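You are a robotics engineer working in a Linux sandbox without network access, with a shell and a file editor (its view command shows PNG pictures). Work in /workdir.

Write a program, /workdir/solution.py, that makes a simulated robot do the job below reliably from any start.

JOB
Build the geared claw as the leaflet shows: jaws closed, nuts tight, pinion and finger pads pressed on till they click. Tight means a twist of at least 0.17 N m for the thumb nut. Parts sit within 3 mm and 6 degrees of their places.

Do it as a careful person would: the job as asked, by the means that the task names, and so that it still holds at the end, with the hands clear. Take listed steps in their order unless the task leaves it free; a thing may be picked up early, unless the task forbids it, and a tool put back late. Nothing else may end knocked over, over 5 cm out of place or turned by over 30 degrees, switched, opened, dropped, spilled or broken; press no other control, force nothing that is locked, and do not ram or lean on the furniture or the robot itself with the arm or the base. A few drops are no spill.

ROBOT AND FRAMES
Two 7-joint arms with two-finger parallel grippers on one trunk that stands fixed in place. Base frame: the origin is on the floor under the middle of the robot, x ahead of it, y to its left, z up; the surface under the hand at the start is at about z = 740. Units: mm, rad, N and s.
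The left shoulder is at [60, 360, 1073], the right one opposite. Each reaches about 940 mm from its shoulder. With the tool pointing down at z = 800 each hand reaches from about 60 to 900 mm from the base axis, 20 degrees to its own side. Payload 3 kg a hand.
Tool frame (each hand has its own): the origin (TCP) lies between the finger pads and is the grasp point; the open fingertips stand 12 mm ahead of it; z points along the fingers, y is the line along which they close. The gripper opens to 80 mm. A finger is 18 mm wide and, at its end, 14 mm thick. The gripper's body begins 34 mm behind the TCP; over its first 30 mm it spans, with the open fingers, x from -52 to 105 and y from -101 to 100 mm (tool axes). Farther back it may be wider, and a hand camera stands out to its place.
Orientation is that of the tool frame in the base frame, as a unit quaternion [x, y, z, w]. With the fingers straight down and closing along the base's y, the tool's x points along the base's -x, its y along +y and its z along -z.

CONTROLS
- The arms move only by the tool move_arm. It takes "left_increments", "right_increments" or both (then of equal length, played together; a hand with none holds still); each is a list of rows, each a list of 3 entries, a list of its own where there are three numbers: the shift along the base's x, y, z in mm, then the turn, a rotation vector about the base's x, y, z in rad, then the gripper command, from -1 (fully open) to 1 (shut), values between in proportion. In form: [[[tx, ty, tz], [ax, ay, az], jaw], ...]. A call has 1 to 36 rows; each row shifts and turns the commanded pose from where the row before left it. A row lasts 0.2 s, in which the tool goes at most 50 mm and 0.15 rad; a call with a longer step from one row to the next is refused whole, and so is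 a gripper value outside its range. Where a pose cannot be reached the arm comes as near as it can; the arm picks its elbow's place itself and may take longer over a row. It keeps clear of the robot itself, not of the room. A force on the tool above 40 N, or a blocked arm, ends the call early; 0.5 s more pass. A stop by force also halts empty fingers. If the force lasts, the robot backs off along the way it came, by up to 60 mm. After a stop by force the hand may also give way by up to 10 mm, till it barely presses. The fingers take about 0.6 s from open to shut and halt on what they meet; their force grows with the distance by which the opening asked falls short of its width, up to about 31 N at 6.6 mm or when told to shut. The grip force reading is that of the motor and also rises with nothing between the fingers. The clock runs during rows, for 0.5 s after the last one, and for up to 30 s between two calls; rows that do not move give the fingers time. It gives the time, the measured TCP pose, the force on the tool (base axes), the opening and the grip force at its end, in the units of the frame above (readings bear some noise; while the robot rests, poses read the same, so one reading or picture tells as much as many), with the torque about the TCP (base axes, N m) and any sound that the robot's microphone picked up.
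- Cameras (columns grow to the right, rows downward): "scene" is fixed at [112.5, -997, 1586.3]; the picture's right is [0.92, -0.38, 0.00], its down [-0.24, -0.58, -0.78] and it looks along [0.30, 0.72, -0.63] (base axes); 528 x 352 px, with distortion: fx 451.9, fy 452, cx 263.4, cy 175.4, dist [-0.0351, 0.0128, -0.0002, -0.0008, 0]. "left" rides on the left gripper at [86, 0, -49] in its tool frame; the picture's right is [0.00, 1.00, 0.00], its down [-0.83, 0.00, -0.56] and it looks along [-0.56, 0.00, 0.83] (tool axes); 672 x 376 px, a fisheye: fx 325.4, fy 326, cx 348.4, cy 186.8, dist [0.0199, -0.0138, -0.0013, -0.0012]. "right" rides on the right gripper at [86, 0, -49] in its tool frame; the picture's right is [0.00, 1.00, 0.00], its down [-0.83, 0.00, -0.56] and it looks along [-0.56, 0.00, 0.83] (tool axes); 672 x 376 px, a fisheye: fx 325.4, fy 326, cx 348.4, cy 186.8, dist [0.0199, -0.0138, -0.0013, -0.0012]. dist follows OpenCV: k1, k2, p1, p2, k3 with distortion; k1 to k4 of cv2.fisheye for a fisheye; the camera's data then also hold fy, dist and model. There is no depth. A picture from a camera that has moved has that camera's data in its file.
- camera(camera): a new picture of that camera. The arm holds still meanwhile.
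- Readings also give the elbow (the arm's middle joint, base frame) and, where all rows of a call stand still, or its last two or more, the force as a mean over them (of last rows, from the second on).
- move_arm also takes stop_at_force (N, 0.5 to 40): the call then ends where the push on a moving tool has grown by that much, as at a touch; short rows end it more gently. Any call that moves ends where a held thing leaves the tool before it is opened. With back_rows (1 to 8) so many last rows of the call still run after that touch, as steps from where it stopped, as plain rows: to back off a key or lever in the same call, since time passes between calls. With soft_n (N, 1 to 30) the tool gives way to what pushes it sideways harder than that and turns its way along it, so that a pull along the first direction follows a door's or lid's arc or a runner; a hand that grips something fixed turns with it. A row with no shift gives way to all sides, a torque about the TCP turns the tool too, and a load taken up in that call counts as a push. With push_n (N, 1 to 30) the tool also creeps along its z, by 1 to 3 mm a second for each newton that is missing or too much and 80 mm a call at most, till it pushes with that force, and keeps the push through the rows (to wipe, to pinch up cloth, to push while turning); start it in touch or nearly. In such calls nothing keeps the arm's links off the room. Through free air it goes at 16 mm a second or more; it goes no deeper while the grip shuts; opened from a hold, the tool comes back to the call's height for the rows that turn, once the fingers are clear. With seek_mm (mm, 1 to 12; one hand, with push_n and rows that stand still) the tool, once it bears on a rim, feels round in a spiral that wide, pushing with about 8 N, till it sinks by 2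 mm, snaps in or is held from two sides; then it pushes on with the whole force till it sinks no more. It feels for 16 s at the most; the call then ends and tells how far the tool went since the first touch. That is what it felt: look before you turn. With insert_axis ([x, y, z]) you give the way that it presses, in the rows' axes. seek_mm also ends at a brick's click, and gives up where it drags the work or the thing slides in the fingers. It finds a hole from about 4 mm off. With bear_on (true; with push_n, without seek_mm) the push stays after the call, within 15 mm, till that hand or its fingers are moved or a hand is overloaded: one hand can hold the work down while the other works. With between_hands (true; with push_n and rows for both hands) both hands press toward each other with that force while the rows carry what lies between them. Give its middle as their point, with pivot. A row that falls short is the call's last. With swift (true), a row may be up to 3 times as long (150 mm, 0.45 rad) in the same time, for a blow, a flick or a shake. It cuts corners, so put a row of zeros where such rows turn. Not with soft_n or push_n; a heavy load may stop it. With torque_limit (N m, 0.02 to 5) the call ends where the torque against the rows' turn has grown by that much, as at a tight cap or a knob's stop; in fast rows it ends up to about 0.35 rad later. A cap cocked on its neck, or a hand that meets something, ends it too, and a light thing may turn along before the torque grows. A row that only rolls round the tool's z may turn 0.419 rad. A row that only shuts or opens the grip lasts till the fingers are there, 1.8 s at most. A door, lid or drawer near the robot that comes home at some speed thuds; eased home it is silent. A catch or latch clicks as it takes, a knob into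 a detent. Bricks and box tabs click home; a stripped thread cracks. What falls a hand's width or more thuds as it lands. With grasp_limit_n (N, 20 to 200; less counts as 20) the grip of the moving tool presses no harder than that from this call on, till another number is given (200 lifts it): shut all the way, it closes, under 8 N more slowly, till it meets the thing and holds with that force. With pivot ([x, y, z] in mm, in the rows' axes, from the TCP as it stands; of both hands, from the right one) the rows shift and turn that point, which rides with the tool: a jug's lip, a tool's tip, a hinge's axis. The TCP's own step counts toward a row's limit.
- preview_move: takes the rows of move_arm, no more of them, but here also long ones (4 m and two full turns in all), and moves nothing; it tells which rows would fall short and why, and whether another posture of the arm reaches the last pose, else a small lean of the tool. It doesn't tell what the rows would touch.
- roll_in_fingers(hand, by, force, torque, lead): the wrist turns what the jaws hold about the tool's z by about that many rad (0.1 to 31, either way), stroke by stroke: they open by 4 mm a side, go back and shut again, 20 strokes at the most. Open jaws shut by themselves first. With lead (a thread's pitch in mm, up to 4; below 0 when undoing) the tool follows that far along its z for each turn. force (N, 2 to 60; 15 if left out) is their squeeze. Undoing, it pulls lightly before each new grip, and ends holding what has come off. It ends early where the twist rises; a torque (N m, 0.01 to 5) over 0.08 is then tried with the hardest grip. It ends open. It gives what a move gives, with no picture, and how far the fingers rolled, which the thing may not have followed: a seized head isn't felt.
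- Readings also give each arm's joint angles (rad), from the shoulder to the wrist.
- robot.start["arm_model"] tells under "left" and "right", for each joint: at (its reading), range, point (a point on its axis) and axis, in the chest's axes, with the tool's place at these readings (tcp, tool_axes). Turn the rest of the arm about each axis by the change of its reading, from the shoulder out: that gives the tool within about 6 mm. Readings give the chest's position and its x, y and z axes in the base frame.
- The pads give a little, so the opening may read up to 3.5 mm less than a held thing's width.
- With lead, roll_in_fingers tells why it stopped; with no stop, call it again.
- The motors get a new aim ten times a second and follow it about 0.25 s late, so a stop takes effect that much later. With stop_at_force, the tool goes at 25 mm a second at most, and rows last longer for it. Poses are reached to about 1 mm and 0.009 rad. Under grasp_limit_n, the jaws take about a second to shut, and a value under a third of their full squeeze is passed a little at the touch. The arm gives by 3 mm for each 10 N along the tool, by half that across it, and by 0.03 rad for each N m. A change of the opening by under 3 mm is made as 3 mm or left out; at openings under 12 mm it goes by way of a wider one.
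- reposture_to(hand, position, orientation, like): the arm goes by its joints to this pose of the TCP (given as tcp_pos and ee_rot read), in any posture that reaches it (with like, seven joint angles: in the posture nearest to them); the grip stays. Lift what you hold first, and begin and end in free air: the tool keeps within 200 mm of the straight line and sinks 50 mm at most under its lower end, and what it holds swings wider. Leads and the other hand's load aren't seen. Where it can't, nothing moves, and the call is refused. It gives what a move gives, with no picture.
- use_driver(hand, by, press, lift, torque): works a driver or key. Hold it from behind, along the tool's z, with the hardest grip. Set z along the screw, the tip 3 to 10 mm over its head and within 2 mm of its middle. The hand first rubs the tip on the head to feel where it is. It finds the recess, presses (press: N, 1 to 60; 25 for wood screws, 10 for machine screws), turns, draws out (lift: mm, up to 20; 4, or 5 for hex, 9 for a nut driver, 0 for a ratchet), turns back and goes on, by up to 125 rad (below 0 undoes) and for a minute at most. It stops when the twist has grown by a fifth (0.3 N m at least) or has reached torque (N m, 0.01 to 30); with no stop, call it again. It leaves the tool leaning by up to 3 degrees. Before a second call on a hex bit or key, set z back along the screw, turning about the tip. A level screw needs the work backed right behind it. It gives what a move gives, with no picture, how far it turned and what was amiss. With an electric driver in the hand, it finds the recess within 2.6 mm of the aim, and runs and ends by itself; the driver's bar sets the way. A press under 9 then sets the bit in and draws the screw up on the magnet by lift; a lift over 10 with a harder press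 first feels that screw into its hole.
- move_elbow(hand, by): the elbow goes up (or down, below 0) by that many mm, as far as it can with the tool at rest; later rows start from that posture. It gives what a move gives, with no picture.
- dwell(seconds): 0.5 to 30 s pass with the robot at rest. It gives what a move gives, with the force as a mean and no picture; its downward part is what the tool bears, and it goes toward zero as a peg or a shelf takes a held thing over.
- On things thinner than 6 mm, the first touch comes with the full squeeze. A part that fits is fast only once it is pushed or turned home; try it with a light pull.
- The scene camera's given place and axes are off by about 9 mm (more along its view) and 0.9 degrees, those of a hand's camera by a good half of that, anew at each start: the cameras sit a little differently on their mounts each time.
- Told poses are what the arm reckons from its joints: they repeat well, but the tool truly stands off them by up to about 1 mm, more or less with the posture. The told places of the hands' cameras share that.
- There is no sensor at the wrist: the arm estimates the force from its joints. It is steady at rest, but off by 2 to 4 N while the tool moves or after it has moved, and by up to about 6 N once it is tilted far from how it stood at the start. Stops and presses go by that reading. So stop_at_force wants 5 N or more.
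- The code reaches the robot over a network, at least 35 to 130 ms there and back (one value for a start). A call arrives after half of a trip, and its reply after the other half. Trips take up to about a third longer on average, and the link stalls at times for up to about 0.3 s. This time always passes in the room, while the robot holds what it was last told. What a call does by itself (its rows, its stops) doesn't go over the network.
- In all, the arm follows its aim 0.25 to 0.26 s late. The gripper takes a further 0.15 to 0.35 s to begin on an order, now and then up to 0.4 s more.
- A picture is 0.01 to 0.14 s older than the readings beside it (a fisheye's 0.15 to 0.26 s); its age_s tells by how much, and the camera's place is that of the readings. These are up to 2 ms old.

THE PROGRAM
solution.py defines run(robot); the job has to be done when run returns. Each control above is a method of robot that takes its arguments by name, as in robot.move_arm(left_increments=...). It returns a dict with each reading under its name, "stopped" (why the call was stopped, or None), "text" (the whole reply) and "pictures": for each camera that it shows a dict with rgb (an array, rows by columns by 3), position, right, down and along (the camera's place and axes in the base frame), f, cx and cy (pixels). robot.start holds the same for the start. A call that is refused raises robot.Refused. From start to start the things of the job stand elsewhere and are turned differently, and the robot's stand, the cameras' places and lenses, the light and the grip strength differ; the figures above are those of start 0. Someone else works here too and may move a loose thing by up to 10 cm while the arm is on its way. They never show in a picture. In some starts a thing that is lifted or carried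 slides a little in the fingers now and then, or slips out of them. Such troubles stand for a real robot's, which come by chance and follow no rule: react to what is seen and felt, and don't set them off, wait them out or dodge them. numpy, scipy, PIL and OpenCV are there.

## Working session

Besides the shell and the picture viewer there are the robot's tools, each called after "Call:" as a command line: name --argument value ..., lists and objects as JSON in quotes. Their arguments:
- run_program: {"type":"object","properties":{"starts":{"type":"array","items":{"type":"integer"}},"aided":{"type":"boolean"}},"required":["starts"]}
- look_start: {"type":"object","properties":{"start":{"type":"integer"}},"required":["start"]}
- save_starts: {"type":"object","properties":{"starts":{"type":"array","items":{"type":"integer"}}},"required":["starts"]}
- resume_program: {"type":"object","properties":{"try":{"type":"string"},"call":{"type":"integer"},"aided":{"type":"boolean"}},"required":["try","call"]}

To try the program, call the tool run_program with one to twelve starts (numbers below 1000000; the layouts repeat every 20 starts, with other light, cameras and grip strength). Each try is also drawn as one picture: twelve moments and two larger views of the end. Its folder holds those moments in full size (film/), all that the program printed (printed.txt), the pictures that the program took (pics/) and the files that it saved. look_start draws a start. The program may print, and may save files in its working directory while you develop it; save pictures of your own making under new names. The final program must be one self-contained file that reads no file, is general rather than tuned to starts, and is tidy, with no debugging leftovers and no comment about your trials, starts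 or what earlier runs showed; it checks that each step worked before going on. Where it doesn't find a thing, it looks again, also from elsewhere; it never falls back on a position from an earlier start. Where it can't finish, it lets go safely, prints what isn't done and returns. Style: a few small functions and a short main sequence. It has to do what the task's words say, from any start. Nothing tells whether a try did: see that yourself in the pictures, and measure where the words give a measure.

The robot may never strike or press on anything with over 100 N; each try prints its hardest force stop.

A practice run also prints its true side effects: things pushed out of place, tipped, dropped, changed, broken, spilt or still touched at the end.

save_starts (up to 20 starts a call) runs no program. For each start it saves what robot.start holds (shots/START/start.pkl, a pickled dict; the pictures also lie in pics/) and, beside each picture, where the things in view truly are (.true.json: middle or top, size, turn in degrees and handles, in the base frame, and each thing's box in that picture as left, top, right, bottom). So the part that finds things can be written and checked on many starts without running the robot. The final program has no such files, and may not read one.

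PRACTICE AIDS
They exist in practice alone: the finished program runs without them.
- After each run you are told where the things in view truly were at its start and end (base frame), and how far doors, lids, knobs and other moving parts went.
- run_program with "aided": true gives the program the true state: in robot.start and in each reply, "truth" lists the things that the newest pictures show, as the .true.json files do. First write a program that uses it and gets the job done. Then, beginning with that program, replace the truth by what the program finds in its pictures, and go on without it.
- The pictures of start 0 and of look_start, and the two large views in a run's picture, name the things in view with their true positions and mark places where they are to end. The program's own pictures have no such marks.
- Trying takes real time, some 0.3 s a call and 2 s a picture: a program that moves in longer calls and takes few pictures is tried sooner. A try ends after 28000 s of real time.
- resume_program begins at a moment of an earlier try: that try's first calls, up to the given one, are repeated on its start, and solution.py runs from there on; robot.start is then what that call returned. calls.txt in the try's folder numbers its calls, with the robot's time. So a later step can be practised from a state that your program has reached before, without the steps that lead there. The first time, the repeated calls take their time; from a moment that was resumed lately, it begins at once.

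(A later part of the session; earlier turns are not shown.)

```bash
cd /workdir; wc -l src/*.py; cat src/s6_job.py
```

```text
  261 src/s1_shapes.py
  298 src/s2_vision.py
  179 src/s3_motion.py
  309 src/s4_bench.py
  188 src/s5_plan.py
  353 src/s6_job.py
 1588 total


# ---------------------------------------------------------------- handling

def reach_for(bench, part, plan, views):
    """Brings the open fingers round a part, aiming by a last look at it."""
    hand, shape = plan.hand, part.kind.shape
    hand.opening = plan.width + PLAY
    bench.travel(hand, raised(part.where @ plan.hold, 32))
    view, others = hand.look(), bench.around(part.middle, part)
    alike = [earlier for earlier in views[:1] if earlier.lens is hand.lens]
    part.where = fit(shape, part.where, [view] + alike, (1.5, 1.5, 0.4, 0, 0, 2 * bool(part.kind.period)), others)
    if match(shape, part.where, [view], others) < 0.2:
        raise Trouble(f"the {part.kind.name} has moved")
    hand.move(raised(part.where @ plan.hold, 26), step=4)
    if hand.lower(part.where @ plan.hold, 4.0) > 2.5:
        raise Trouble(f"the fingers met something beside the {part.kind.name}")


def pick_up(bench, part, plan):
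    hand = plan.hand
    x, _, z = (inverse(hand.tool) @ part.where @ plan.hold)[:3, 3]
    hand.grip(0)
    if not -4 < hand.width - plan.width < 2:
        raise Trouble(f"the grip on the {part.kind.name} is not right")
    hand.load, hand.bite = (part, pose([x, 0, z]) @ inverse(plan.hold)), hand.width
    hand.move(bench.over(hand.tool), step=20)


def check_load(bench, hand, view):
    """Sees how the part lies in the fingers, along which it may have slid and between which it may have turned."""
    part, held = hand.load
    shape, pads = part.kind.shape, view.tool @ pose([0, 0, 8])
    others = bench.around(view.tool[:3, 3], part)
    ways = [pads @ nudge([0, 0, z, 0, tilt, 0]) @ pose([0, 0, -8]) @ held
            for z, tilt in grid((0, 1.5, -1.5, 3, -3, 4.5), (0, -4, 4, -8, 8, -12, 12, -17, 17))]
    start = max(ways, key=lambda way: match(shape, way, [view], others))
    slid = fit(shape, start, [view], (0.3, 0.3, 2, 0.5, 3, 0.5), others, pads)
    steady = fit(shape, ways[0], [view], (0.7, 0.2, 0.3, 0, 0.5, 0.3), others, pads)
    quality, part.where = max((match(shape, slid, [view], others) - 0.08, slid),
                              (match(shape, steady, [view], others), steady), key=lambda entry: entry[0])
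    hand.load = part, inverse(view.tool) @ part.where
    if quality < 0.12:
        raise Trouble(f"the {part.kind.name} does not lie in the fingers as it should")


def let_go(bench, hand):
    if hand.load:
        hand.load[0].where = hand.tool @ hand.load[1]
    hand.load = None
    if hand.opening < hand.width - 0.5:
        hand.grip(min(80, hand.width + PLAY + 1))
    hand.move(bench.over(hand.tool), step=20)


def set_down(bench, hand, target):
    bench.travel(hand, raised(target @ inverse(hand.load[1]), 45))
    if hand.lower(target @ inverse(hand.load[1]), 4.0) > 12:
        raise Trouble("something lies in the way")
    let_go(bench, hand)


def put_away(bench, hand):
    """Sets what the hand holds down on a free spot, or failing that on whatever is below."""
    hand.play(hand.path([bench.over(hand.tool)], 10))
    tried = [hand.tool]
    for target in parking(bench, hand, hand.load[0], inverse(hand.load[1]), hand.width):
        if hand.load and len(tried) < 4 and all(np.linalg.norm((target - other)[:2, 3]) > 30 for other in tried):
            tried.append(target)
            with suppress(Trouble):
                return set_down(bench, hand, target)
    if hand.load:
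        hand.lower(raised(hand.tool, bench.level(TABLE_Z) - hand.tool[2, 3]), 5)


def recover(bench):
    """Frees both hands."""
    for hand in bench.hands:
        with suppress(Trouble):
            if hand.load:
                put_away(bench, hand)
        with suppress(Trouble):
            let_go(bench, hand)


# ---------------------------------------------------------------- the job

def slide_on(hand, goal):
    """Lowers the held part onto its seat, feeling round for the hole where it catches."""
    if hand.lower(raised(goal, -1)) < 3:
        return
    for _ in range(3):
        hand.stay(3, push_n=12, seek_mm=4)
        left = hand.tool[2, 3] - goal[2, 3]
        if left < 4.5:
            return
    raise Trouble(f"it stays {left:.0f} mm above its seat")


def press_on(hand, goal):
    """Presses a push fit in, harder until it clicks, feeling round for the hole if it does not enter."""
    clicks = hand.clicks
    hand.lower(goal)
    for force in (16, 22, 25, 28, 30):
        if hand.clicks > clicks:
            return
        if force > 16 and hand.tool[2, 3] - goal[2, 3] > 5:
            hand.stay(3, push_n=force, seek_mm=4)
        else:
            hand.stay(10, push_n=force)
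    if hand.clicks <= clicks and hand.tool[2, 3] - goal[2, 3] > 3:
        raise Trouble("it does not go on")


def tighten(hand):
    for _ in range(6):
        hand.act("roll_in_fingers", hand=hand.side, by=31, lead=1, torque=0.3, force=15)
        if "torque asked for" in hand.reply["text"]:
            return
    raise Trouble("it does not get tight")


def screw_on(hand, goal):
    """Starts a nut on its thread and turns it until it is tight."""
    slide_on(hand, raised(goal, 7))
    part, held = hand.load
    part.where, hand.load, hand.opening = goal @ held, None, hand.width + PLAY
    tighten(hand)


@dataclass
class Step:
    name: str
    kind: Kind
    place: tuple           # on the base, or on the carrier
    entry: float           # how far above its seat it is still clear of everything
    fasten: object
    carrier: str = ""
    gearing: float = 0.0   # how far it turns for each degree of the red jaw


STEPS = (
    Step("servo", SERVOS, (60.9, 18.95, -16), 16, slide_on),
    Step("left spacer", SPACERS, (BOLT_X, BOLT_Y, 0), 39, slide_on),
    Step("right spacer", SPACERS, (BOLT_X, -BOLT_Y, 0), 39, slide_on),
    Step("red jaw", RED_JAWS, (BOLT_X, BOLT_Y, 10), 29, slide_on),
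    Step("green jaw", GREEN_JAWS, (BOLT_X, -BOLT_Y, 10), 29, slide_on, gearing=-1),
    Step("bridge", BRIDGES, (BOLT_X, 0, 20), 19, slide_on),
    Step("left thumb nut", NUTS, (BOLT_X, BOLT_Y, 26), 13, screw_on),
    Step("right thumb nut", NUTS, (BOLT_X, -BOLT_Y, 26), 13, screw_on),
    Step("pinion", PINIONS, (0, 5.3, 26), 10, press_on, "servo", gearing=-4 / 3),
    Step("red finger pad", PADS, (PIN_X, -PIN_Y, 9.5), 9, press_on, "red jaw"),
    Step("green finger pad", PADS, (PIN_X, PIN_Y, 9.5), 9, press_on, "green jaw"),
)


def swing_of(bench, name):
    """By how much a mounted part is turned against the base."""
    return heading((inverse(bench.base) @ bench.mounted[name].where)[:, 0])


def seat_of(bench, step):
    carrier = bench.mounted[step.carrier].where if step.carrier else bench.base
    yaw = heading(bench.base[:, 0]) + (step.gearing and step.gearing * swing_of(bench, "red jaw"))
    return pose(apply(carrier, step.place), turn("z", yaw))


def follow_claw(bench, views):
    """Updates the base, which has play in its holder, and the servo and jaws, which have play on it."""
    before, middle = bench.base, bench.base[:3, 3]
    bench.base = fit(BASE, before, views, (1.5, 1.5, 0.5, 0, 0, 1), bench.around(middle)[2:], reaches=(5, 3, 2))
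    for part in bench.mounted.values():
        part.where = bench.base @ inverse(before) @ part.where
    for name in {"servo", "red jaw", "green jaw"} & set(bench.mounted):
        part = bench.mounted[name]
        shape, others = part.kind.shape, bench.around(part.middle, part)
        if name != "servo":
            ways = [part.where @ pose(axes=turn("z", yaw)) for yaw in sorted(np.arange(-24, 25, 1.5), key=abs)]
            part.where = max(ways, key=lambda way: match(shape, way, views, others))
        part.where = fit(shape, part.where, views, (0.2, 0.2, 0, 0, 0, 1.5), others, part.where)
    for step in STEPS:
        if step.carrier and step.name in bench.mounted:
            bench.mounted[step.name].where = seat_of(bench, step)


def put_on(bench, step, plan):
    """Carries the held part over its seat, aims by what the camera sees there, and fastens it."""
    hand = plan.hand
    spin = inverse(hand.load[0].seat) @ plan.target
    bench.travel(hand, raised(plan.target @ inverse(hand.load[1]), step.entry + 12))
    view = hand.look()
    check_load(bench, hand, view)
    follow_claw(bench, [view])
    part, held = hand.load
    goal = seat_of(bench, step) @ spin @ inverse(held)
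    off_axis = step.fasten is not slide_on and np.hypot(*held[:2, 3]) > 2
    if lean(goal) < 175 or off_axis or not bench.relief(0, part).clears(goal, plan.width, -0.5):
        raise Trouble("it has slid too far in the fingers")
    hand.move(raised(goal, step.entry + 4), step=4)
    step.fasten(hand, goal)
    if step.fasten is not slide_on:
        bench.mounted[step.name] = part
    elif np.hypot(*held[:2, 3]) > 10:
        check_load(bench, hand, hand.look())
        if lean(part.where) > 5:
            raise Trouble("it has caught and turned in the fingers")
    let_go(bench, hand)


def misfit(bench, step, part, views):
    """How far a part is from its seat, in mm, with every two degrees of lean or turn counting as one."""
    seat, shape, others = seat_of(bench, step), part.kind.shape, bench.around(part.middle, part)
    found = []
    for lift in np.arange(0, step.entry + 2, 2):
        where = fit(shape, raised(seat, lift), views, (1, 1, 1, 2, 2, 3 * bool(part.kind.period)), others)
        found.append((match(shape, where, views, others) - 0.003 * lift, where))
    quality, where = max(found, key=lambda entry: entry[0])
    off = inverse(seat) @ where
    return max(np.linalg.norm(off[:3, 3]), lean(off) / 2, abs(heading(off[:, 0])) / 2) if quality > 0.25 else np.inf


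def look_at_claw(bench, point):
    """Two close views of a point of the claw, if possible by the hand that is there."""
    for hand in sorted(bench.hands, key=lambda hand: hand is not bench.busy):
        views = [view_from(bench, hand, tool) for tool in close_stands(bench, hand, point)[:2]]
        if len(views) == 2:
            follow_claw(bench, views)
            return views
    raise Trouble("the claw cannot be seen")


def bring_to_seat(bench, step, part, failures):
    """Takes a part to its seat, by way of the board if it has to be gripped anew; gives views of it there."""
    for regrips in range(5):
        views, part.seat = examine(bench, part), seat_of(bench, step)
        off = np.linalg.norm((part.where - part.seat)[:3, 3])
        if off < 3 and step.kind is not NUTS:
            follow_claw(bench, views)
            if misfit(bench, step, part, views) < 2.2:
                return views
        plan = make_plan(bench, part, failures + regrips // 3)
        reach_for(bench, part, plan, views)
        if not plan.seats:
            pick_up(bench, part, plan)
            set_down(bench, plan.hand, plan.target)
            continue
        if off < 5 and step.kind is NUTS:
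            tighten(plan.hand)
            let_go(bench, plan.hand)
        else:
            pick_up(bench, part, plan)
            put_on(bench, step, plan)
        return look_at_claw(bench, part.middle + 8 * UP)
    raise Trouble("the part does not come upright")


def attempt(bench, step, failures):
    if not bench.loose(step.kind):
        raise Trouble("the part was not found")
    part = min(bench.loose(step.kind), key=lambda part: np.linalg.norm(part.middle - seat_of(bench, step)[:3, 3]))
    views = bring_to_seat(bench, step, part, failures)
    if misfit(bench, step, part, views) > 2.2 and step.name not in bench.mounted:
        raise Trouble("it does not sit right")
    part.where, bench.mounted[step.name] = seat_of(bench, step), part


TRIES = 8


def mount(bench, step):
    for failures in range(TRIES):
        try:
            return attempt(bench, step, failures)
        except Trouble as trouble:
            print(f"{step.name}: {trouble}")
            recover(bench)
            if step.name in bench.mounted:
                return
            with suppress(Trouble):
                survey(bench, look_again(bench, failures))
    raise Trouble(f"the {step.name} could not be fitted")


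def press_down(bench, part):
    top = part.where[:3, 3] + (part.kind.shape.skin[:, 2].max() + 12) * UP
    hand, tips = easiest(bench, [pose(top, attitude(heading(bench.base[:, 0]) + yaw)) for yaw in (90, -90)])
    hand.opening = 0.0
    bench.travel(hand, raised(tips, 15))
    hand.lower(tips)
    hand.stay(10, push_n=26)
    hand.move(bench.over(tips), step=20)


def press_home(bench):
    """Presses on the push fits while one has not clicked or has popped out; tells if all are home."""
    pressed = [bench.mounted[step.name] for step in STEPS if step.fasten is press_on and step.name in bench.mounted]
    for part in pressed[::-1] * 2:
        if bench.clicks() < len(pressed):
            with suppress(Trouble):
                press_down(bench, part)
    return bench.clicks() >= len(pressed)


def pinch_tips(bench, swing):
    """Draws the jaws' tips together by their pins or pads."""
    span = 2 * (BOLT_Y - PIN_Y) + (16.4 if "red finger pad" in bench.mounted else 4.4)
    hand, tips = easiest(bench, [bench.base @ pose([BOLT_X + PIN_X, 0, 33.5], attitude(yaw)) for yaw in (0, 180)])
    hand.opening = min(80, span + 14 + 3.2 * swing)
    bench.travel(hand, raised(tips, 25))
    if hand.lower(tips) < 3:
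        hand.grip(span)
        hand.grip(span + 14)
    hand.move(bench.over(tips), step=20)


def close_jaws(bench):
    """Closes the jaws if they have swung open; tells if they are closed."""
    for tolerance in (1.0, 1.3, 1.6, 2.0):
        with suppress(Trouble):
            look_at_claw(bench, apply(bench.base, [BOLT_X + PIN_X / 2, 0, 25]))
            red, green = swing_of(bench, "red jaw"), swing_of(bench, "green jaw")
            if max(abs(red), abs(green), green - red) < tolerance:
                return True
            pinch_tips(bench, max(abs(red), abs(green)))
    return False


def build(bench):
    take_stock(bench)
    for step in STEPS:
        if step.kind is PINIONS:
            close_jaws(bench)
        mount(bench, step)
        press_home(bench)
    if not close_jaws(bench):
        raise Trouble("the jaws do not close fully")
    if not press_home(bench):
        raise Trouble("a push fit has not clicked home")


def run(robot):
    bench = Bench(robot)
    try:
        build(bench)
        print("The claw is built.")
    except Trouble as trouble:
        missing = [step.name for step in STEPS if step.name not in bench.mounted]
        print(f"Not finished: {trouble}. Not fitted: {', '.join(missing) or 'nothing'}.")
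        if bench.base is not None:
            recover(bench)
    for hand in bench.hands:
        with suppress(Trouble):
            bench.park(hand)
```

```bash
cd /workdir; cat src/s3_motion.py
```

```text
# ---------------------------------------------------------------- moving

DOWN = turn("y", 180)


def attitude(yaw, tilt=0.0, roll=0.0):
    """Fingers down, turned by yaw; a positive tilt raises the camera's side."""
    return turn("ZYX", yaw, tilt, roll) @ DOWN


def angles_of(tool):
    (xx, _, _), (yx, _, _), (zx, zy, zz) = tool[:3, :3] @ DOWN.T
    return np.degrees([np.arctan2(yx, xx), -np.arcsin(np.clip(zx, -1, 1)), np.arctan2(zy, zz)])


def raised(where, by):
    return pose(by * UP) @ where


class Hand:
    def __init__(self, robot, side):
        self.robot, self.side, self.reply = robot, side, robot.start
        self.sign = 1 if side == "left" else -1
        self.shoulder = np.array([60.0, 360.0 * self.sign, 1073.0])
        self.home = pose([430, 440 * self.sign, 1250], DOWN)
        self.lens, self.opening = Lens(), 80.0
        self.load = None    # the part in the fingers and its pose in the tool frame
        self.bite = 0.0     # the width at which that part was gripped
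        self.clicks = 0     # push fits heard going home, less those heard popping out

    def call(self, control, **arguments):
        """Runs a control of the robot, listening for clicks."""
        try:
            reply = getattr(self.robot, control)(**arguments)
        except self.robot.Refused as refusal:
            raise Trouble(f"{control} was refused: {refusal}") from None
        heard = "".join(line for line in reply["text"].splitlines() if line.startswith("heard"))
        self.clicks += heard.count("snap") + heard.count("click") - heard.count("pop")
        return reply

    def act(self, control, **arguments):
        """Runs a control that moves, minding the load; fingers that lose it may shut on a bolt or pin."""
        self.reply = self.call(control, **arguments)
        if self.load and (self.width < min(self.bite / 2, 9) or "left the tool" in str(self.reply["stopped"])):
            self.load = None
            raise Trouble("it has slipped out of the fingers")

    def read(self, name):
        return np.array(self.reply[f"{self.side}_{name}"], float)

    @property
    def tool(self):
        return pose(self.read("tcp_pos"), Rotation.from_quat(self.read("ee_rot")).as_matrix())

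    @property
    def width(self):
        return float(self.read("grip_width"))

    def easy_yaw(self, tool):
        """The yaw that puts the last joint in the middle of its range."""
        return heading(tool[:3, 3] - self.shoulder) - 45 * self.sign

    def twist(self, tool):
        return wrap(angles_of(tool)[0] - self.easy_yaw(tool))

    def strain(self, tool):
        """How hard a pose is for the arm by reach, wrist turn and wrist bend; beyond 1 it is too hard."""
        axis = tool[:3, 2]
        flange = tool[:3, 3] - 207 * axis - self.shoulder
        across = flange - (flange @ axis) * axis
        wrist = flange - 88 * across / np.linalg.norm(across)
        reach, out = np.linalg.norm(wrist), np.hypot(*wrist[:2])
        bend = np.arccos(np.clip((reach ** 2 + 393 ** 2 - 327 ** 2) / (2 * 393 * reach), -1, 1))
        forearm = np.arctan2(wrist[2], out) - bend + 0.21
        straightness = np.degrees(forearm - np.arctan2(axis[2], axis[:2] @ wrist[:2] / out))
        return max(abs(reach - 470) / 238, abs(self.twist(tool)) / 145, (50 - straightness) / 45)

    def path(self, goals, step=48.0, swing=7.5):
        """Poses from here through the goals, turning the way that the wrist allows."""
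        poses = [self.tool]
        near = self.easy_yaw(self.tool) + self.sign * (np.degrees(self.read("joint angles")[6]) + 45)
        last = angles_of(self.tool)
        last[0] = near + wrap(last[0] - near)
        for goal in goals:
            start, angles = poses[-1][:3, 3], angles_of(goal)
            near = last[0] if abs(wrap(angles[0] - last[0])) < 10 else self.easy_yaw(goal)
            angles[0] = near + wrap(angles[0] - near)
            count = max(np.linalg.norm(goal[:3, 3] - start) / step, np.abs(angles - last).sum() / swing)
            for share in np.linspace(0, 1, int(count) + 2)[1:]:
                poses.append(pose(start + share * (goal[:3, 3] - start), attitude(*last + share * (angles - last))))
            last = angles
        return poses

    def rows(self, poses):
        turns = (Rotation.from_matrix(b[:3, :3] @ a[:3, :3].T).as_rotvec() for a, b in zip(poses, poses[1:]))
        return [[(b - a)[:3, 3].tolist(), spin.tolist(), 1 - self.opening / 40]
                for a, b, spin in zip(poses, poses[1:], turns)]

    def play(self, poses, **options):
        """Runs through the poses; gives the reason if the arm stopped early."""
        rows = self.rows(poses)
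        for first in range(0, len(rows), 36):
            self.act("move_arm", **{f"{self.side}_increments": rows[first:first + 36]}, **options)
            if self.reply["stopped"]:
                break
        return self.reply["stopped"]

    def move(self, *goals, step=48.0):
        for way in (goals, goals[-1:]):
            poses = self.path(way, step)
            stopped = self.play(poses + poses[-1:] * 2)
            if stopped:
                raise Trouble(f"the {self.side} hand was stopped: {stopped}")
            if np.linalg.norm((self.tool - goals[-1])[:3, 3]) < 4:
                return
        raise Trouble(f"the {self.side} hand does not get there")

    def reaches(self, *goals):
        rows = self.rows(self.path(goals, 150, 30))
        with suppress(Trouble):
            return "short" not in self.call("preview_move", **{f"{self.side}_increments": rows[:36]})["text"]
        return False

    def lower(self, goal, step=3.0):
        """Feels its way straight down to the goal; gives the height that is left."""
        for _ in range(3):
            height = self.tool[2, 3] - goal[2, 3]
            stopped = self.play(self.path([raised(goal, max(height - 2, 0)), goal], step), stop_at_force=7)
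            left = self.tool[2, 3] - goal[2, 3]
            if not stopped or min(left, height - left) < 1.5:
                break
        return left

    def stay(self, rows, **options):
        self.play([self.tool] * (rows + 1), **options)

    def grip(self, opening):
        self.opening = float(opening)
        self.stay(4)

    def look(self):
        picture = self.call("camera", camera=self.side)["pictures"][self.side]
        return View(picture, self.read("tcp_pos"), self.width, self.lens)

    def contorted(self):
        return np.abs(self.read("joint angles")[[2, 4]]).max() > 0.9

    def straighten(self, tool):
        """Goes by the joints to this pose, with the elbow on top."""
        bearing = heading(tool[:3, 3] - self.shoulder)
        like = np.radians([-self.sign * bearing, 0, 0, 120, 0, 55, self.sign * self.twist(tool) - 45])
        with suppress(Trouble):
            self.reply = self.call("reposture_to", hand=self.side, position=tool[:3, 3].tolist(), like=like.tolist(),
                                   orientation=Rotation.from_matrix(tool[:3, :3]).as_quat().tolist())


class Relief:
    """The height of everything on the table, each thing widened by a margin."""

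    ORIGIN = np.array([50.0, -800.0])

    def __init__(self, solids, floor, margin):
        slabs = [apply(where, corners(outline, z, min(z + 10, high))) for shape, where in solids
                 for outline, low, high in shape.prisms for z in np.arange(low, high, 10)]
        self.heights = np.full((1600, 1150), floor, np.float32)
        for slab in sorted(slabs, key=lambda slab: slab[:, 2].max()):
            hull = cv2.convexHull(np.round(slab[:, :2] - self.ORIGIN).astype(np.int32))
            cv2.fillConvexPoly(self.heights, hull, float(slab[:, 2].max()))
            cv2.polylines(self.heights, [hull], True, float(slab[:, 2].max()), max(1, 2 * margin))

    def at(self, points):
        columns, rows = np.round(points[..., :2] - self.ORIGIN).astype(int).T
        return self.heights[rows.clip(0, 1599), columns.clip(0, 1149)]

    def clears(self, tool, opening, gap=1.4):
        points = apply(tool, hand_points(round(opening)))
        return (points[:, 2] - self.at(points)).min() > gap
```

```bash
cd /workdir; cat src/s4_bench.py
```

```text
# ---------------------------------------------------------------- the bench

@dataclass(eq=False)
class Part:
    kind: Kind
    where: np.ndarray
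    seat: np.ndarray = None

    @property
    def middle(self):
        return apply(self.where, self.kind.shape.middle)


class Bench:
    """The two hands, and what is known of the things in front of them."""

    def __init__(self, robot):
        self.hands = [Hand(robot, side) for side in ("right", "left")]
        self.board = self.base = self.leaflet = self.busy = None
        self.parts, self.mounted = [], {}
        self.vain = []      # the kinds and places for which a close look found nothing

    def level(self, z):
        return self.base[2, 3] + z

    def solids(self, without=None):
        fixed = [(BOARD, self.board), (BASE, self.base), (LEAFLET, pose([-3, 0, 0]) @ self.leaflet)]
        return fixed + [(part.kind.shape, part.where) for part in self.parts if part is not without]

    def around(self, point, without=None):
        """The things that could hide something at this point."""
        return [(shape, where) for shape, where in self.solids(without)
                if np.linalg.norm(apply(where, shape.middle) - point) < shape.radius + 80 and shape is not LEAFLET]

    def relief(self, margin, without=None):
        return Relief(self.solids(without), self.level(TABLE_Z), margin)

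    def over(self, tool):
        """The pose above this one from which the hand and its load pass over everything."""
        return raised(tool, max(0, self.level(BOLT_TOP + 48) - tool[2, 3]))

    def route(self, hand, start, goal):
        """Up, across and down; the wrist turns with the fingers plumb, clear of the leaflet and in reach."""
        relief, ends = self.relief(8), [self.over(start), self.over(goal)]
        yaws = np.linspace(*(hand.easy_yaw(end) + hand.twist(end) for end in ends), 3)

        def awkward(tool):
            turned = (pose(tool[:3, 3], attitude(yaw)) for yaw in range(0, 360, 45))
            return max(hand.strain(tool), 1) + sum(not relief.clears(each, 80) for each in turned)

        detours = grid((0, -40, 40, -80, 80, -130), [0], [0])
        across = [min((pose(point + detour, attitude(yaw)) for detour in detours), key=awkward)
                  for point, yaw in zip(np.linspace(*ends, 3)[:, :3, 3], yaws)]
        return [ends[0], *across, ends[1], goal]

    def unwind(self, hand):
        """An arm that has wound itself up would swing its elbow out; it takes a plain posture first."""
        if hand.contorted():
            clear = raised(hand.tool, max(0, self.level(BOLT_TOP + 110) - hand.tool[2, 3]))
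            hand.play(hand.path([clear]))
            hand.straighten(clear)

    def park(self, hand):
        if np.linalg.norm((hand.tool - hand.home)[:3, 3]) > 20:
            if self.leaflet is None:
                hand.play(hand.path([hand.home]))
            else:
                self.unwind(hand)
                hand.play(hand.path(self.route(hand, hand.tool, hand.home)))
        if np.linalg.norm((hand.tool - hand.home)[:3, 3]) > 20:
            hand.straighten(hand.home)

    def make_way(self, hand):
        for other in self.hands:
            if other is not hand:
                self.park(other)
        self.unwind(hand)
        self.busy = hand

    def travel(self, hand, goal):
        self.make_way(hand)
        hand.move(*self.route(hand, hand.tool, goal))

    def remoteness(self, points):
        """Nought on and beside the board, one at 400 mm further out."""
        beyond = np.abs(apply(inverse(self.board), points)[..., :2] + [30, 0]) - [200, 350]
        return np.maximum(beyond.max(-1), 0) / 400

    def clicks(self):
        return sum(hand.clicks for hand in self.hands)

    def loose(self, kind):
        return [part for part in self.parts if part.kind is kind and part not in self.mounted.values()]


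def aimed(target, distance, yaw, tilt):
    """The tool pose from which the camera looks at the target from that distance."""
    axes = attitude(yaw, tilt)
    return pose(target - axes @ apply(MOUNT, distance * UP), axes)


def find_base(bench):
    """Looks over the table from above until the base shows."""
    strip, plate = grid([-67], range(-40, 41, 16), [10]), grid((-40, 0, 70), (-40, -10, 45), [0])
    beside = np.vstack([strip + [20, 0, -10], strip - [20, 0, 10], plate])
    marks = [("white", strip, 2), ("white", beside, -2), ("orange", plate, 1)]
    places = grid(range(300, 800, 7), range(-400, 400, 7), [740 - TABLE_Z])
    for (x, y), hand in product(((460, 60), (360, 200), (580, 200)), bench.hands):
        for each in bench.hands:
            bench.park(each)
        hand.move(pose([x, y * hand.sign, 1090], attitude(0, 5)))
        views = [hand.look()]
        for base in vote(views, marks, places, range(-180, 180, 12))[:10]:
            base = fit(BASE, base, views, (9, 9, 5, 0, 0, 9), reaches=(8, 6, 4, 3, 2))
            if match(BASE, base, views) > 0.55:
                bench.board = bench.base = base
                return find_leaflet(bench, views)
    raise Trouble("the base was not found")


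def find_leaflet(bench, views):
    """The leaflet is a wide white sheet that leans back behind the board."""
    leaning, across = pose(axes=turn("y", 27)), range(-195, 196, 39)
    sheet = apply(leaning, grid([0], across, (8, 50)))
    edge = np.vstack([grid([-8], across, [0]), apply(leaning, grid([0], (-218, 218), (10, 40, 70)))])
    marks = [("white", sheet, 1), ("white", edge, -1)]
    start = np.r_[bench.base[:2, 3], bench.level(TABLE_Z)]
    foot = vote(views, marks, start + grid(range(120, 400, 8), range(-200, 201, 20), [0]), range(-30, 31, 3))[0]
    yaws = heading(foot[:, 0]) + np.arange(-3, 3.1, 0.75)
    foot = vote(views, marks, foot[:3, 3] + grid(range(-16, 17, 2), range(-24, 25, 4), [0]), yaws)[0]
    bench.leaflet = foot @ leaning


def look_from(bench, hand, stands):
    """A picture from each stand (x and y from the base, distance, yaw, tilt) that the arm can take."""
    views, relief = [], bench.relief(10)
    for x, y, distance, yaw, tilt in stands:
        target = bench.base[:3, 3] + [x, y * hand.sign, 0]
        for tool in (aimed(target, distance, yaw * hand.sign, tilt - less) for less in (0, 10, 20)):
            if hand.strain(tool) < 1 and relief.clears(raised(tool, -15), 80):
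                views.append(view_from(bench, hand, tool))
                break
    return views


NEAR_STANDS = ((0, 0, 215, 0, 0), (0, 0, 200, 0, 28), (0, 0, 190, -90, 28), (0, 0, 200, -90, -20), (0, 0, 190, -150, 0))
WIDE_STANDS = ((90, 30, 250, -90, 0), (70, 190, 300, 0, 0), (-90, 240, 300, 0, 20), (-110, 60, 300, 0, 20))


def calibrate(bench, hand):
    """Learns from views of the base how the hand's camera really sits; gives those views."""
    views = look_from(bench, hand, NEAR_STANDS + WIDE_STANDS)
    base = fit(BASE, bench.base, views, (9, 9, 5, 0, 0, 3), reaches=(20, 16, 12, 8, 5, 3, 2, 1.5),
               lens_slack=(8, 8, 8, 1.5, 1.5, 1.5))
    wood = apply(base, grid(range(-160, 120, 20), (-280, -260, -140, -120, 120, 140, 260, 280), [BOARD_Z]))
    tones = np.vstack([view.sample(view.rgb, view.project(wood))[view.shows(wood)] for view in views])
    hand.lens.gain = BOARD_COLOUR / np.median(tones, axis=0)
    for view in views:
        view.prepare()
    if match(BASE, base, views) < 0.55:
        raise Trouble(f"the {hand.side} camera's views of the base do not agree")
    bench.board = bench.base = base
    return views


def sightings(bench, kind, views):
    """Places where several views show a patch like this kind, the most seen first."""
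    eyes, points = [], []
    for view in views:
        for point in blobs(view, kind, bench.level(BOARD_Z + 5)):
            x, y, _ = apply(inverse(bench.base), point)
            if abs(x) < 330 and abs(y) < 600 and not hidden(point, view.eye, [(LEAFLET, bench.leaflet)]):
                eyes.append(view.eye)
                points.append(point)
    points = np.reshape(points, (-1, 3))
    slopes = points - np.reshape(eyes, (-1, 3))
    levels = points + np.arange(-12, 70, 3)[:, None, None] * slopes / slopes[:, 2:]
    while levels.shape[1]:
        gaps = np.linalg.norm(levels[:, :, None] - levels[:, None], axis=3) / (5 + 0.3 * kind.shape.radius)
        odd = 0.01 * np.abs(levels[..., 2] - bench.level(BOARD_Z + 5)) + 5 * bench.remoteness(levels)
        votes = np.exp(-gaps ** 2).sum(2) - odd
        level, best = np.unravel_index(votes.argmax(), votes.shape)
        yield levels[level, gaps[level, best] < 1].mean(0)
        levels = levels[:, gaps[level, best] > 1.5]


def hidden(point, eye, others):
    """Whether most of a small patch round the point is out of sight."""
    patch = point + grid((-6, 6), (-6, 6), [0])
    return any(shape.hides(apply(inverse(at), patch), apply(inverse(at), eye)).sum() > 2 for shape, at in others)


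def best_views(views, point, others, count=4):
    """The views that show a point from nearest by, of one camera if possible."""
    shown = [view for view in views if view.shows(point)[0] and not hidden(point, view.eye, others)]
    shown.sort(key=lambda view: np.linalg.norm(view.eye - point))
    alike = [view for view in shown if view.lens is shown[0].lens]
    return (alike if len(alike) > 2 else shown)[:count]


def look_again(bench, times):
    """New views of the table, each time from somewhat other places."""
    spread, aside = ((1, 0), (1.3, 35), (1.7, -35))[times % 3]
    stands = [(x + aside, y * spread, *rest) for x, y, *rest in NEAR_STANDS[:1] + WIDE_STANDS]
    return [view for hand in bench.hands for view in look_from(bench, hand, stands)]


def filling(kind, where, views):
    """How much of a part at this pose would show in its kind's colour."""
    prisms = zip(kind.shape.corners, kind.shape.centres)
    inner = apply(where, np.vstack([(outer + 2 * centre) / 3 for outer, centre in prisms]))
    return np.mean([view.sample(view.colour(kind.colour), view.project(inner)).mean() for view in views])


def credit(bench, part, quality, views):
    """How much speaks for a find: its edges, its colour, its place, and no vain look there before."""
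    vain = sum(kind is part.kind and np.linalg.norm(point - part.middle) < 25 for kind, point in bench.vain)
    return quality + min(filling(part.kind, part.where, views), 0.6) / 2 - bench.remoteness(part.middle) - 0.15 * vain


SURE, LIKELY = 0.68, 0.3    # credits of a find


def finds(bench, kind, views, earlier):
    """(credit, part) for places where a part of this kind may lie, until enough of them are sure."""
    relief, found = bench.relief(0), []
    wanted = kind.count - sum(part.kind is kind for part in bench.parts)
    for point in chain(earlier, islice(sightings(bench, kind, views), 10)):
        sure = [part for score, part in found if score > SURE]
        if len(sure) >= wanted:
            break
        point[2] = max(point[2], min(relief.at(point), bench.level(0)) + 5)
        others = bench.around(point)
        seen = best_views(views, point + 4 * UP, others)
        alike = [part for part in bench.parts + sure if part.kind.colour == kind.colour]
        if len(seen) > 1 and all(np.linalg.norm(part.middle - point) > 14 for part in alike):
            where, quality = recognise(kind, point, seen, others, 8 + 0.2 * kind.shape.radius)
            found.append((credit(bench, Part(kind, where), quality, seen), Part(kind, where)))
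    return found


def adopt(bench, found, least):
    """Takes the best finds for parts, as far as they are wanted and do not lie inside other things."""
    for score, part in sorted(found, key=lambda entry: -entry[0]):
        alike = [other for other in bench.parts if other.kind is part.kind]
        apart = all(np.linalg.norm(other.middle - part.middle) > 12 for other in alike)
        free = score > SURE or sunk(part.kind.shape, part.where, bench.around(part.middle)) < 0.25
        if score > least and len(alike) < part.kind.count and apart and free:
            bench.parts.append(part)


def survey(bench, views):
    """Finds all loose parts anew, trying first where they were."""
    earlier = {kind: [part.middle for part in bench.loose(kind)] for kind in KINDS}
    bench.parts, found = list(bench.mounted.values()), []
    for kind in KINDS:
        found += finds(bench, kind, views, earlier[kind])
        adopt(bench, found, SURE)
    adopt(bench, found, LIKELY)


def take_stock(bench):
    find_base(bench)
    views = [view for hand in bench.hands for view in calibrate(bench, hand)]
    find_leaflet(bench, views)
    survey(bench, views)


def close_stands(bench, hand, point, others=()):
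    """Tool poses that show a point from nearby, each from a direction far from those before it."""
    relief, options, stands = bench.relief(8), [], []
    height = bench.over(pose(point))[2, 3] - MOUNT[2, 3] - point[2]
    for yaw, slant in product(range(0, 360, 15), (12, 27, 42)):
        way = turn("z", yaw) @ [-np.tan(np.radians(slant)), 0, 1]
        tool = pose(point + height * way - attitude(yaw) @ MOUNT[:3, 3], attitude(yaw))
        if hand.strain(tool) < 0.98 and relief.clears(tool, 80) and not hidden(point, point + height * way, others):
            options.append((tool, way / np.linalg.norm(way)))
    apart, strains = np.array([way[2] for _, way in options]), np.array([hand.strain(tool) for tool, _ in options])
    for _ in options:
        tool, taken = options[np.argmax(apart - 0.25 * strains)]
        apart = np.minimum(apart, [np.linalg.norm(way - taken) for _, way in options])
        stands.append(tool)
    return stands


def view_from(bench, hand, tool):
    hand.opening = 80.0
    bench.travel(hand, tool)
    return hand.look()


def examine(bench, part):
    """Looks at a loose part from close by, with a hand that gets well round it, until its pose is sure."""
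    views, others = [], bench.around(part.middle, part)
    hands = sorted(bench.hands, key=lambda hand: abs(np.linalg.norm(part.middle - hand.shoulder) - 560))
    hand, stands = max(((hand, close_stands(bench, hand, part.middle, others)) for hand in hands),
                       key=lambda choice: min(len(choice[1]), 24))
    for tool in stands[:4]:
        views.append(view_from(bench, hand, tool))
        if len(views) > 1:
            where, quality = recognise(part.kind, part.middle, views, others)
            needed = 0.5 if lean(where) < 1 else 0.35 if len(views) == len(stands[:4]) else 1
            if quality > needed and filling(part.kind, where, views) > 0.1:
                part.where = where
                return views
    bench.vain.append((part.kind, part.middle))
    raise Trouble(f"the {part.kind.name} is not where it was")
```

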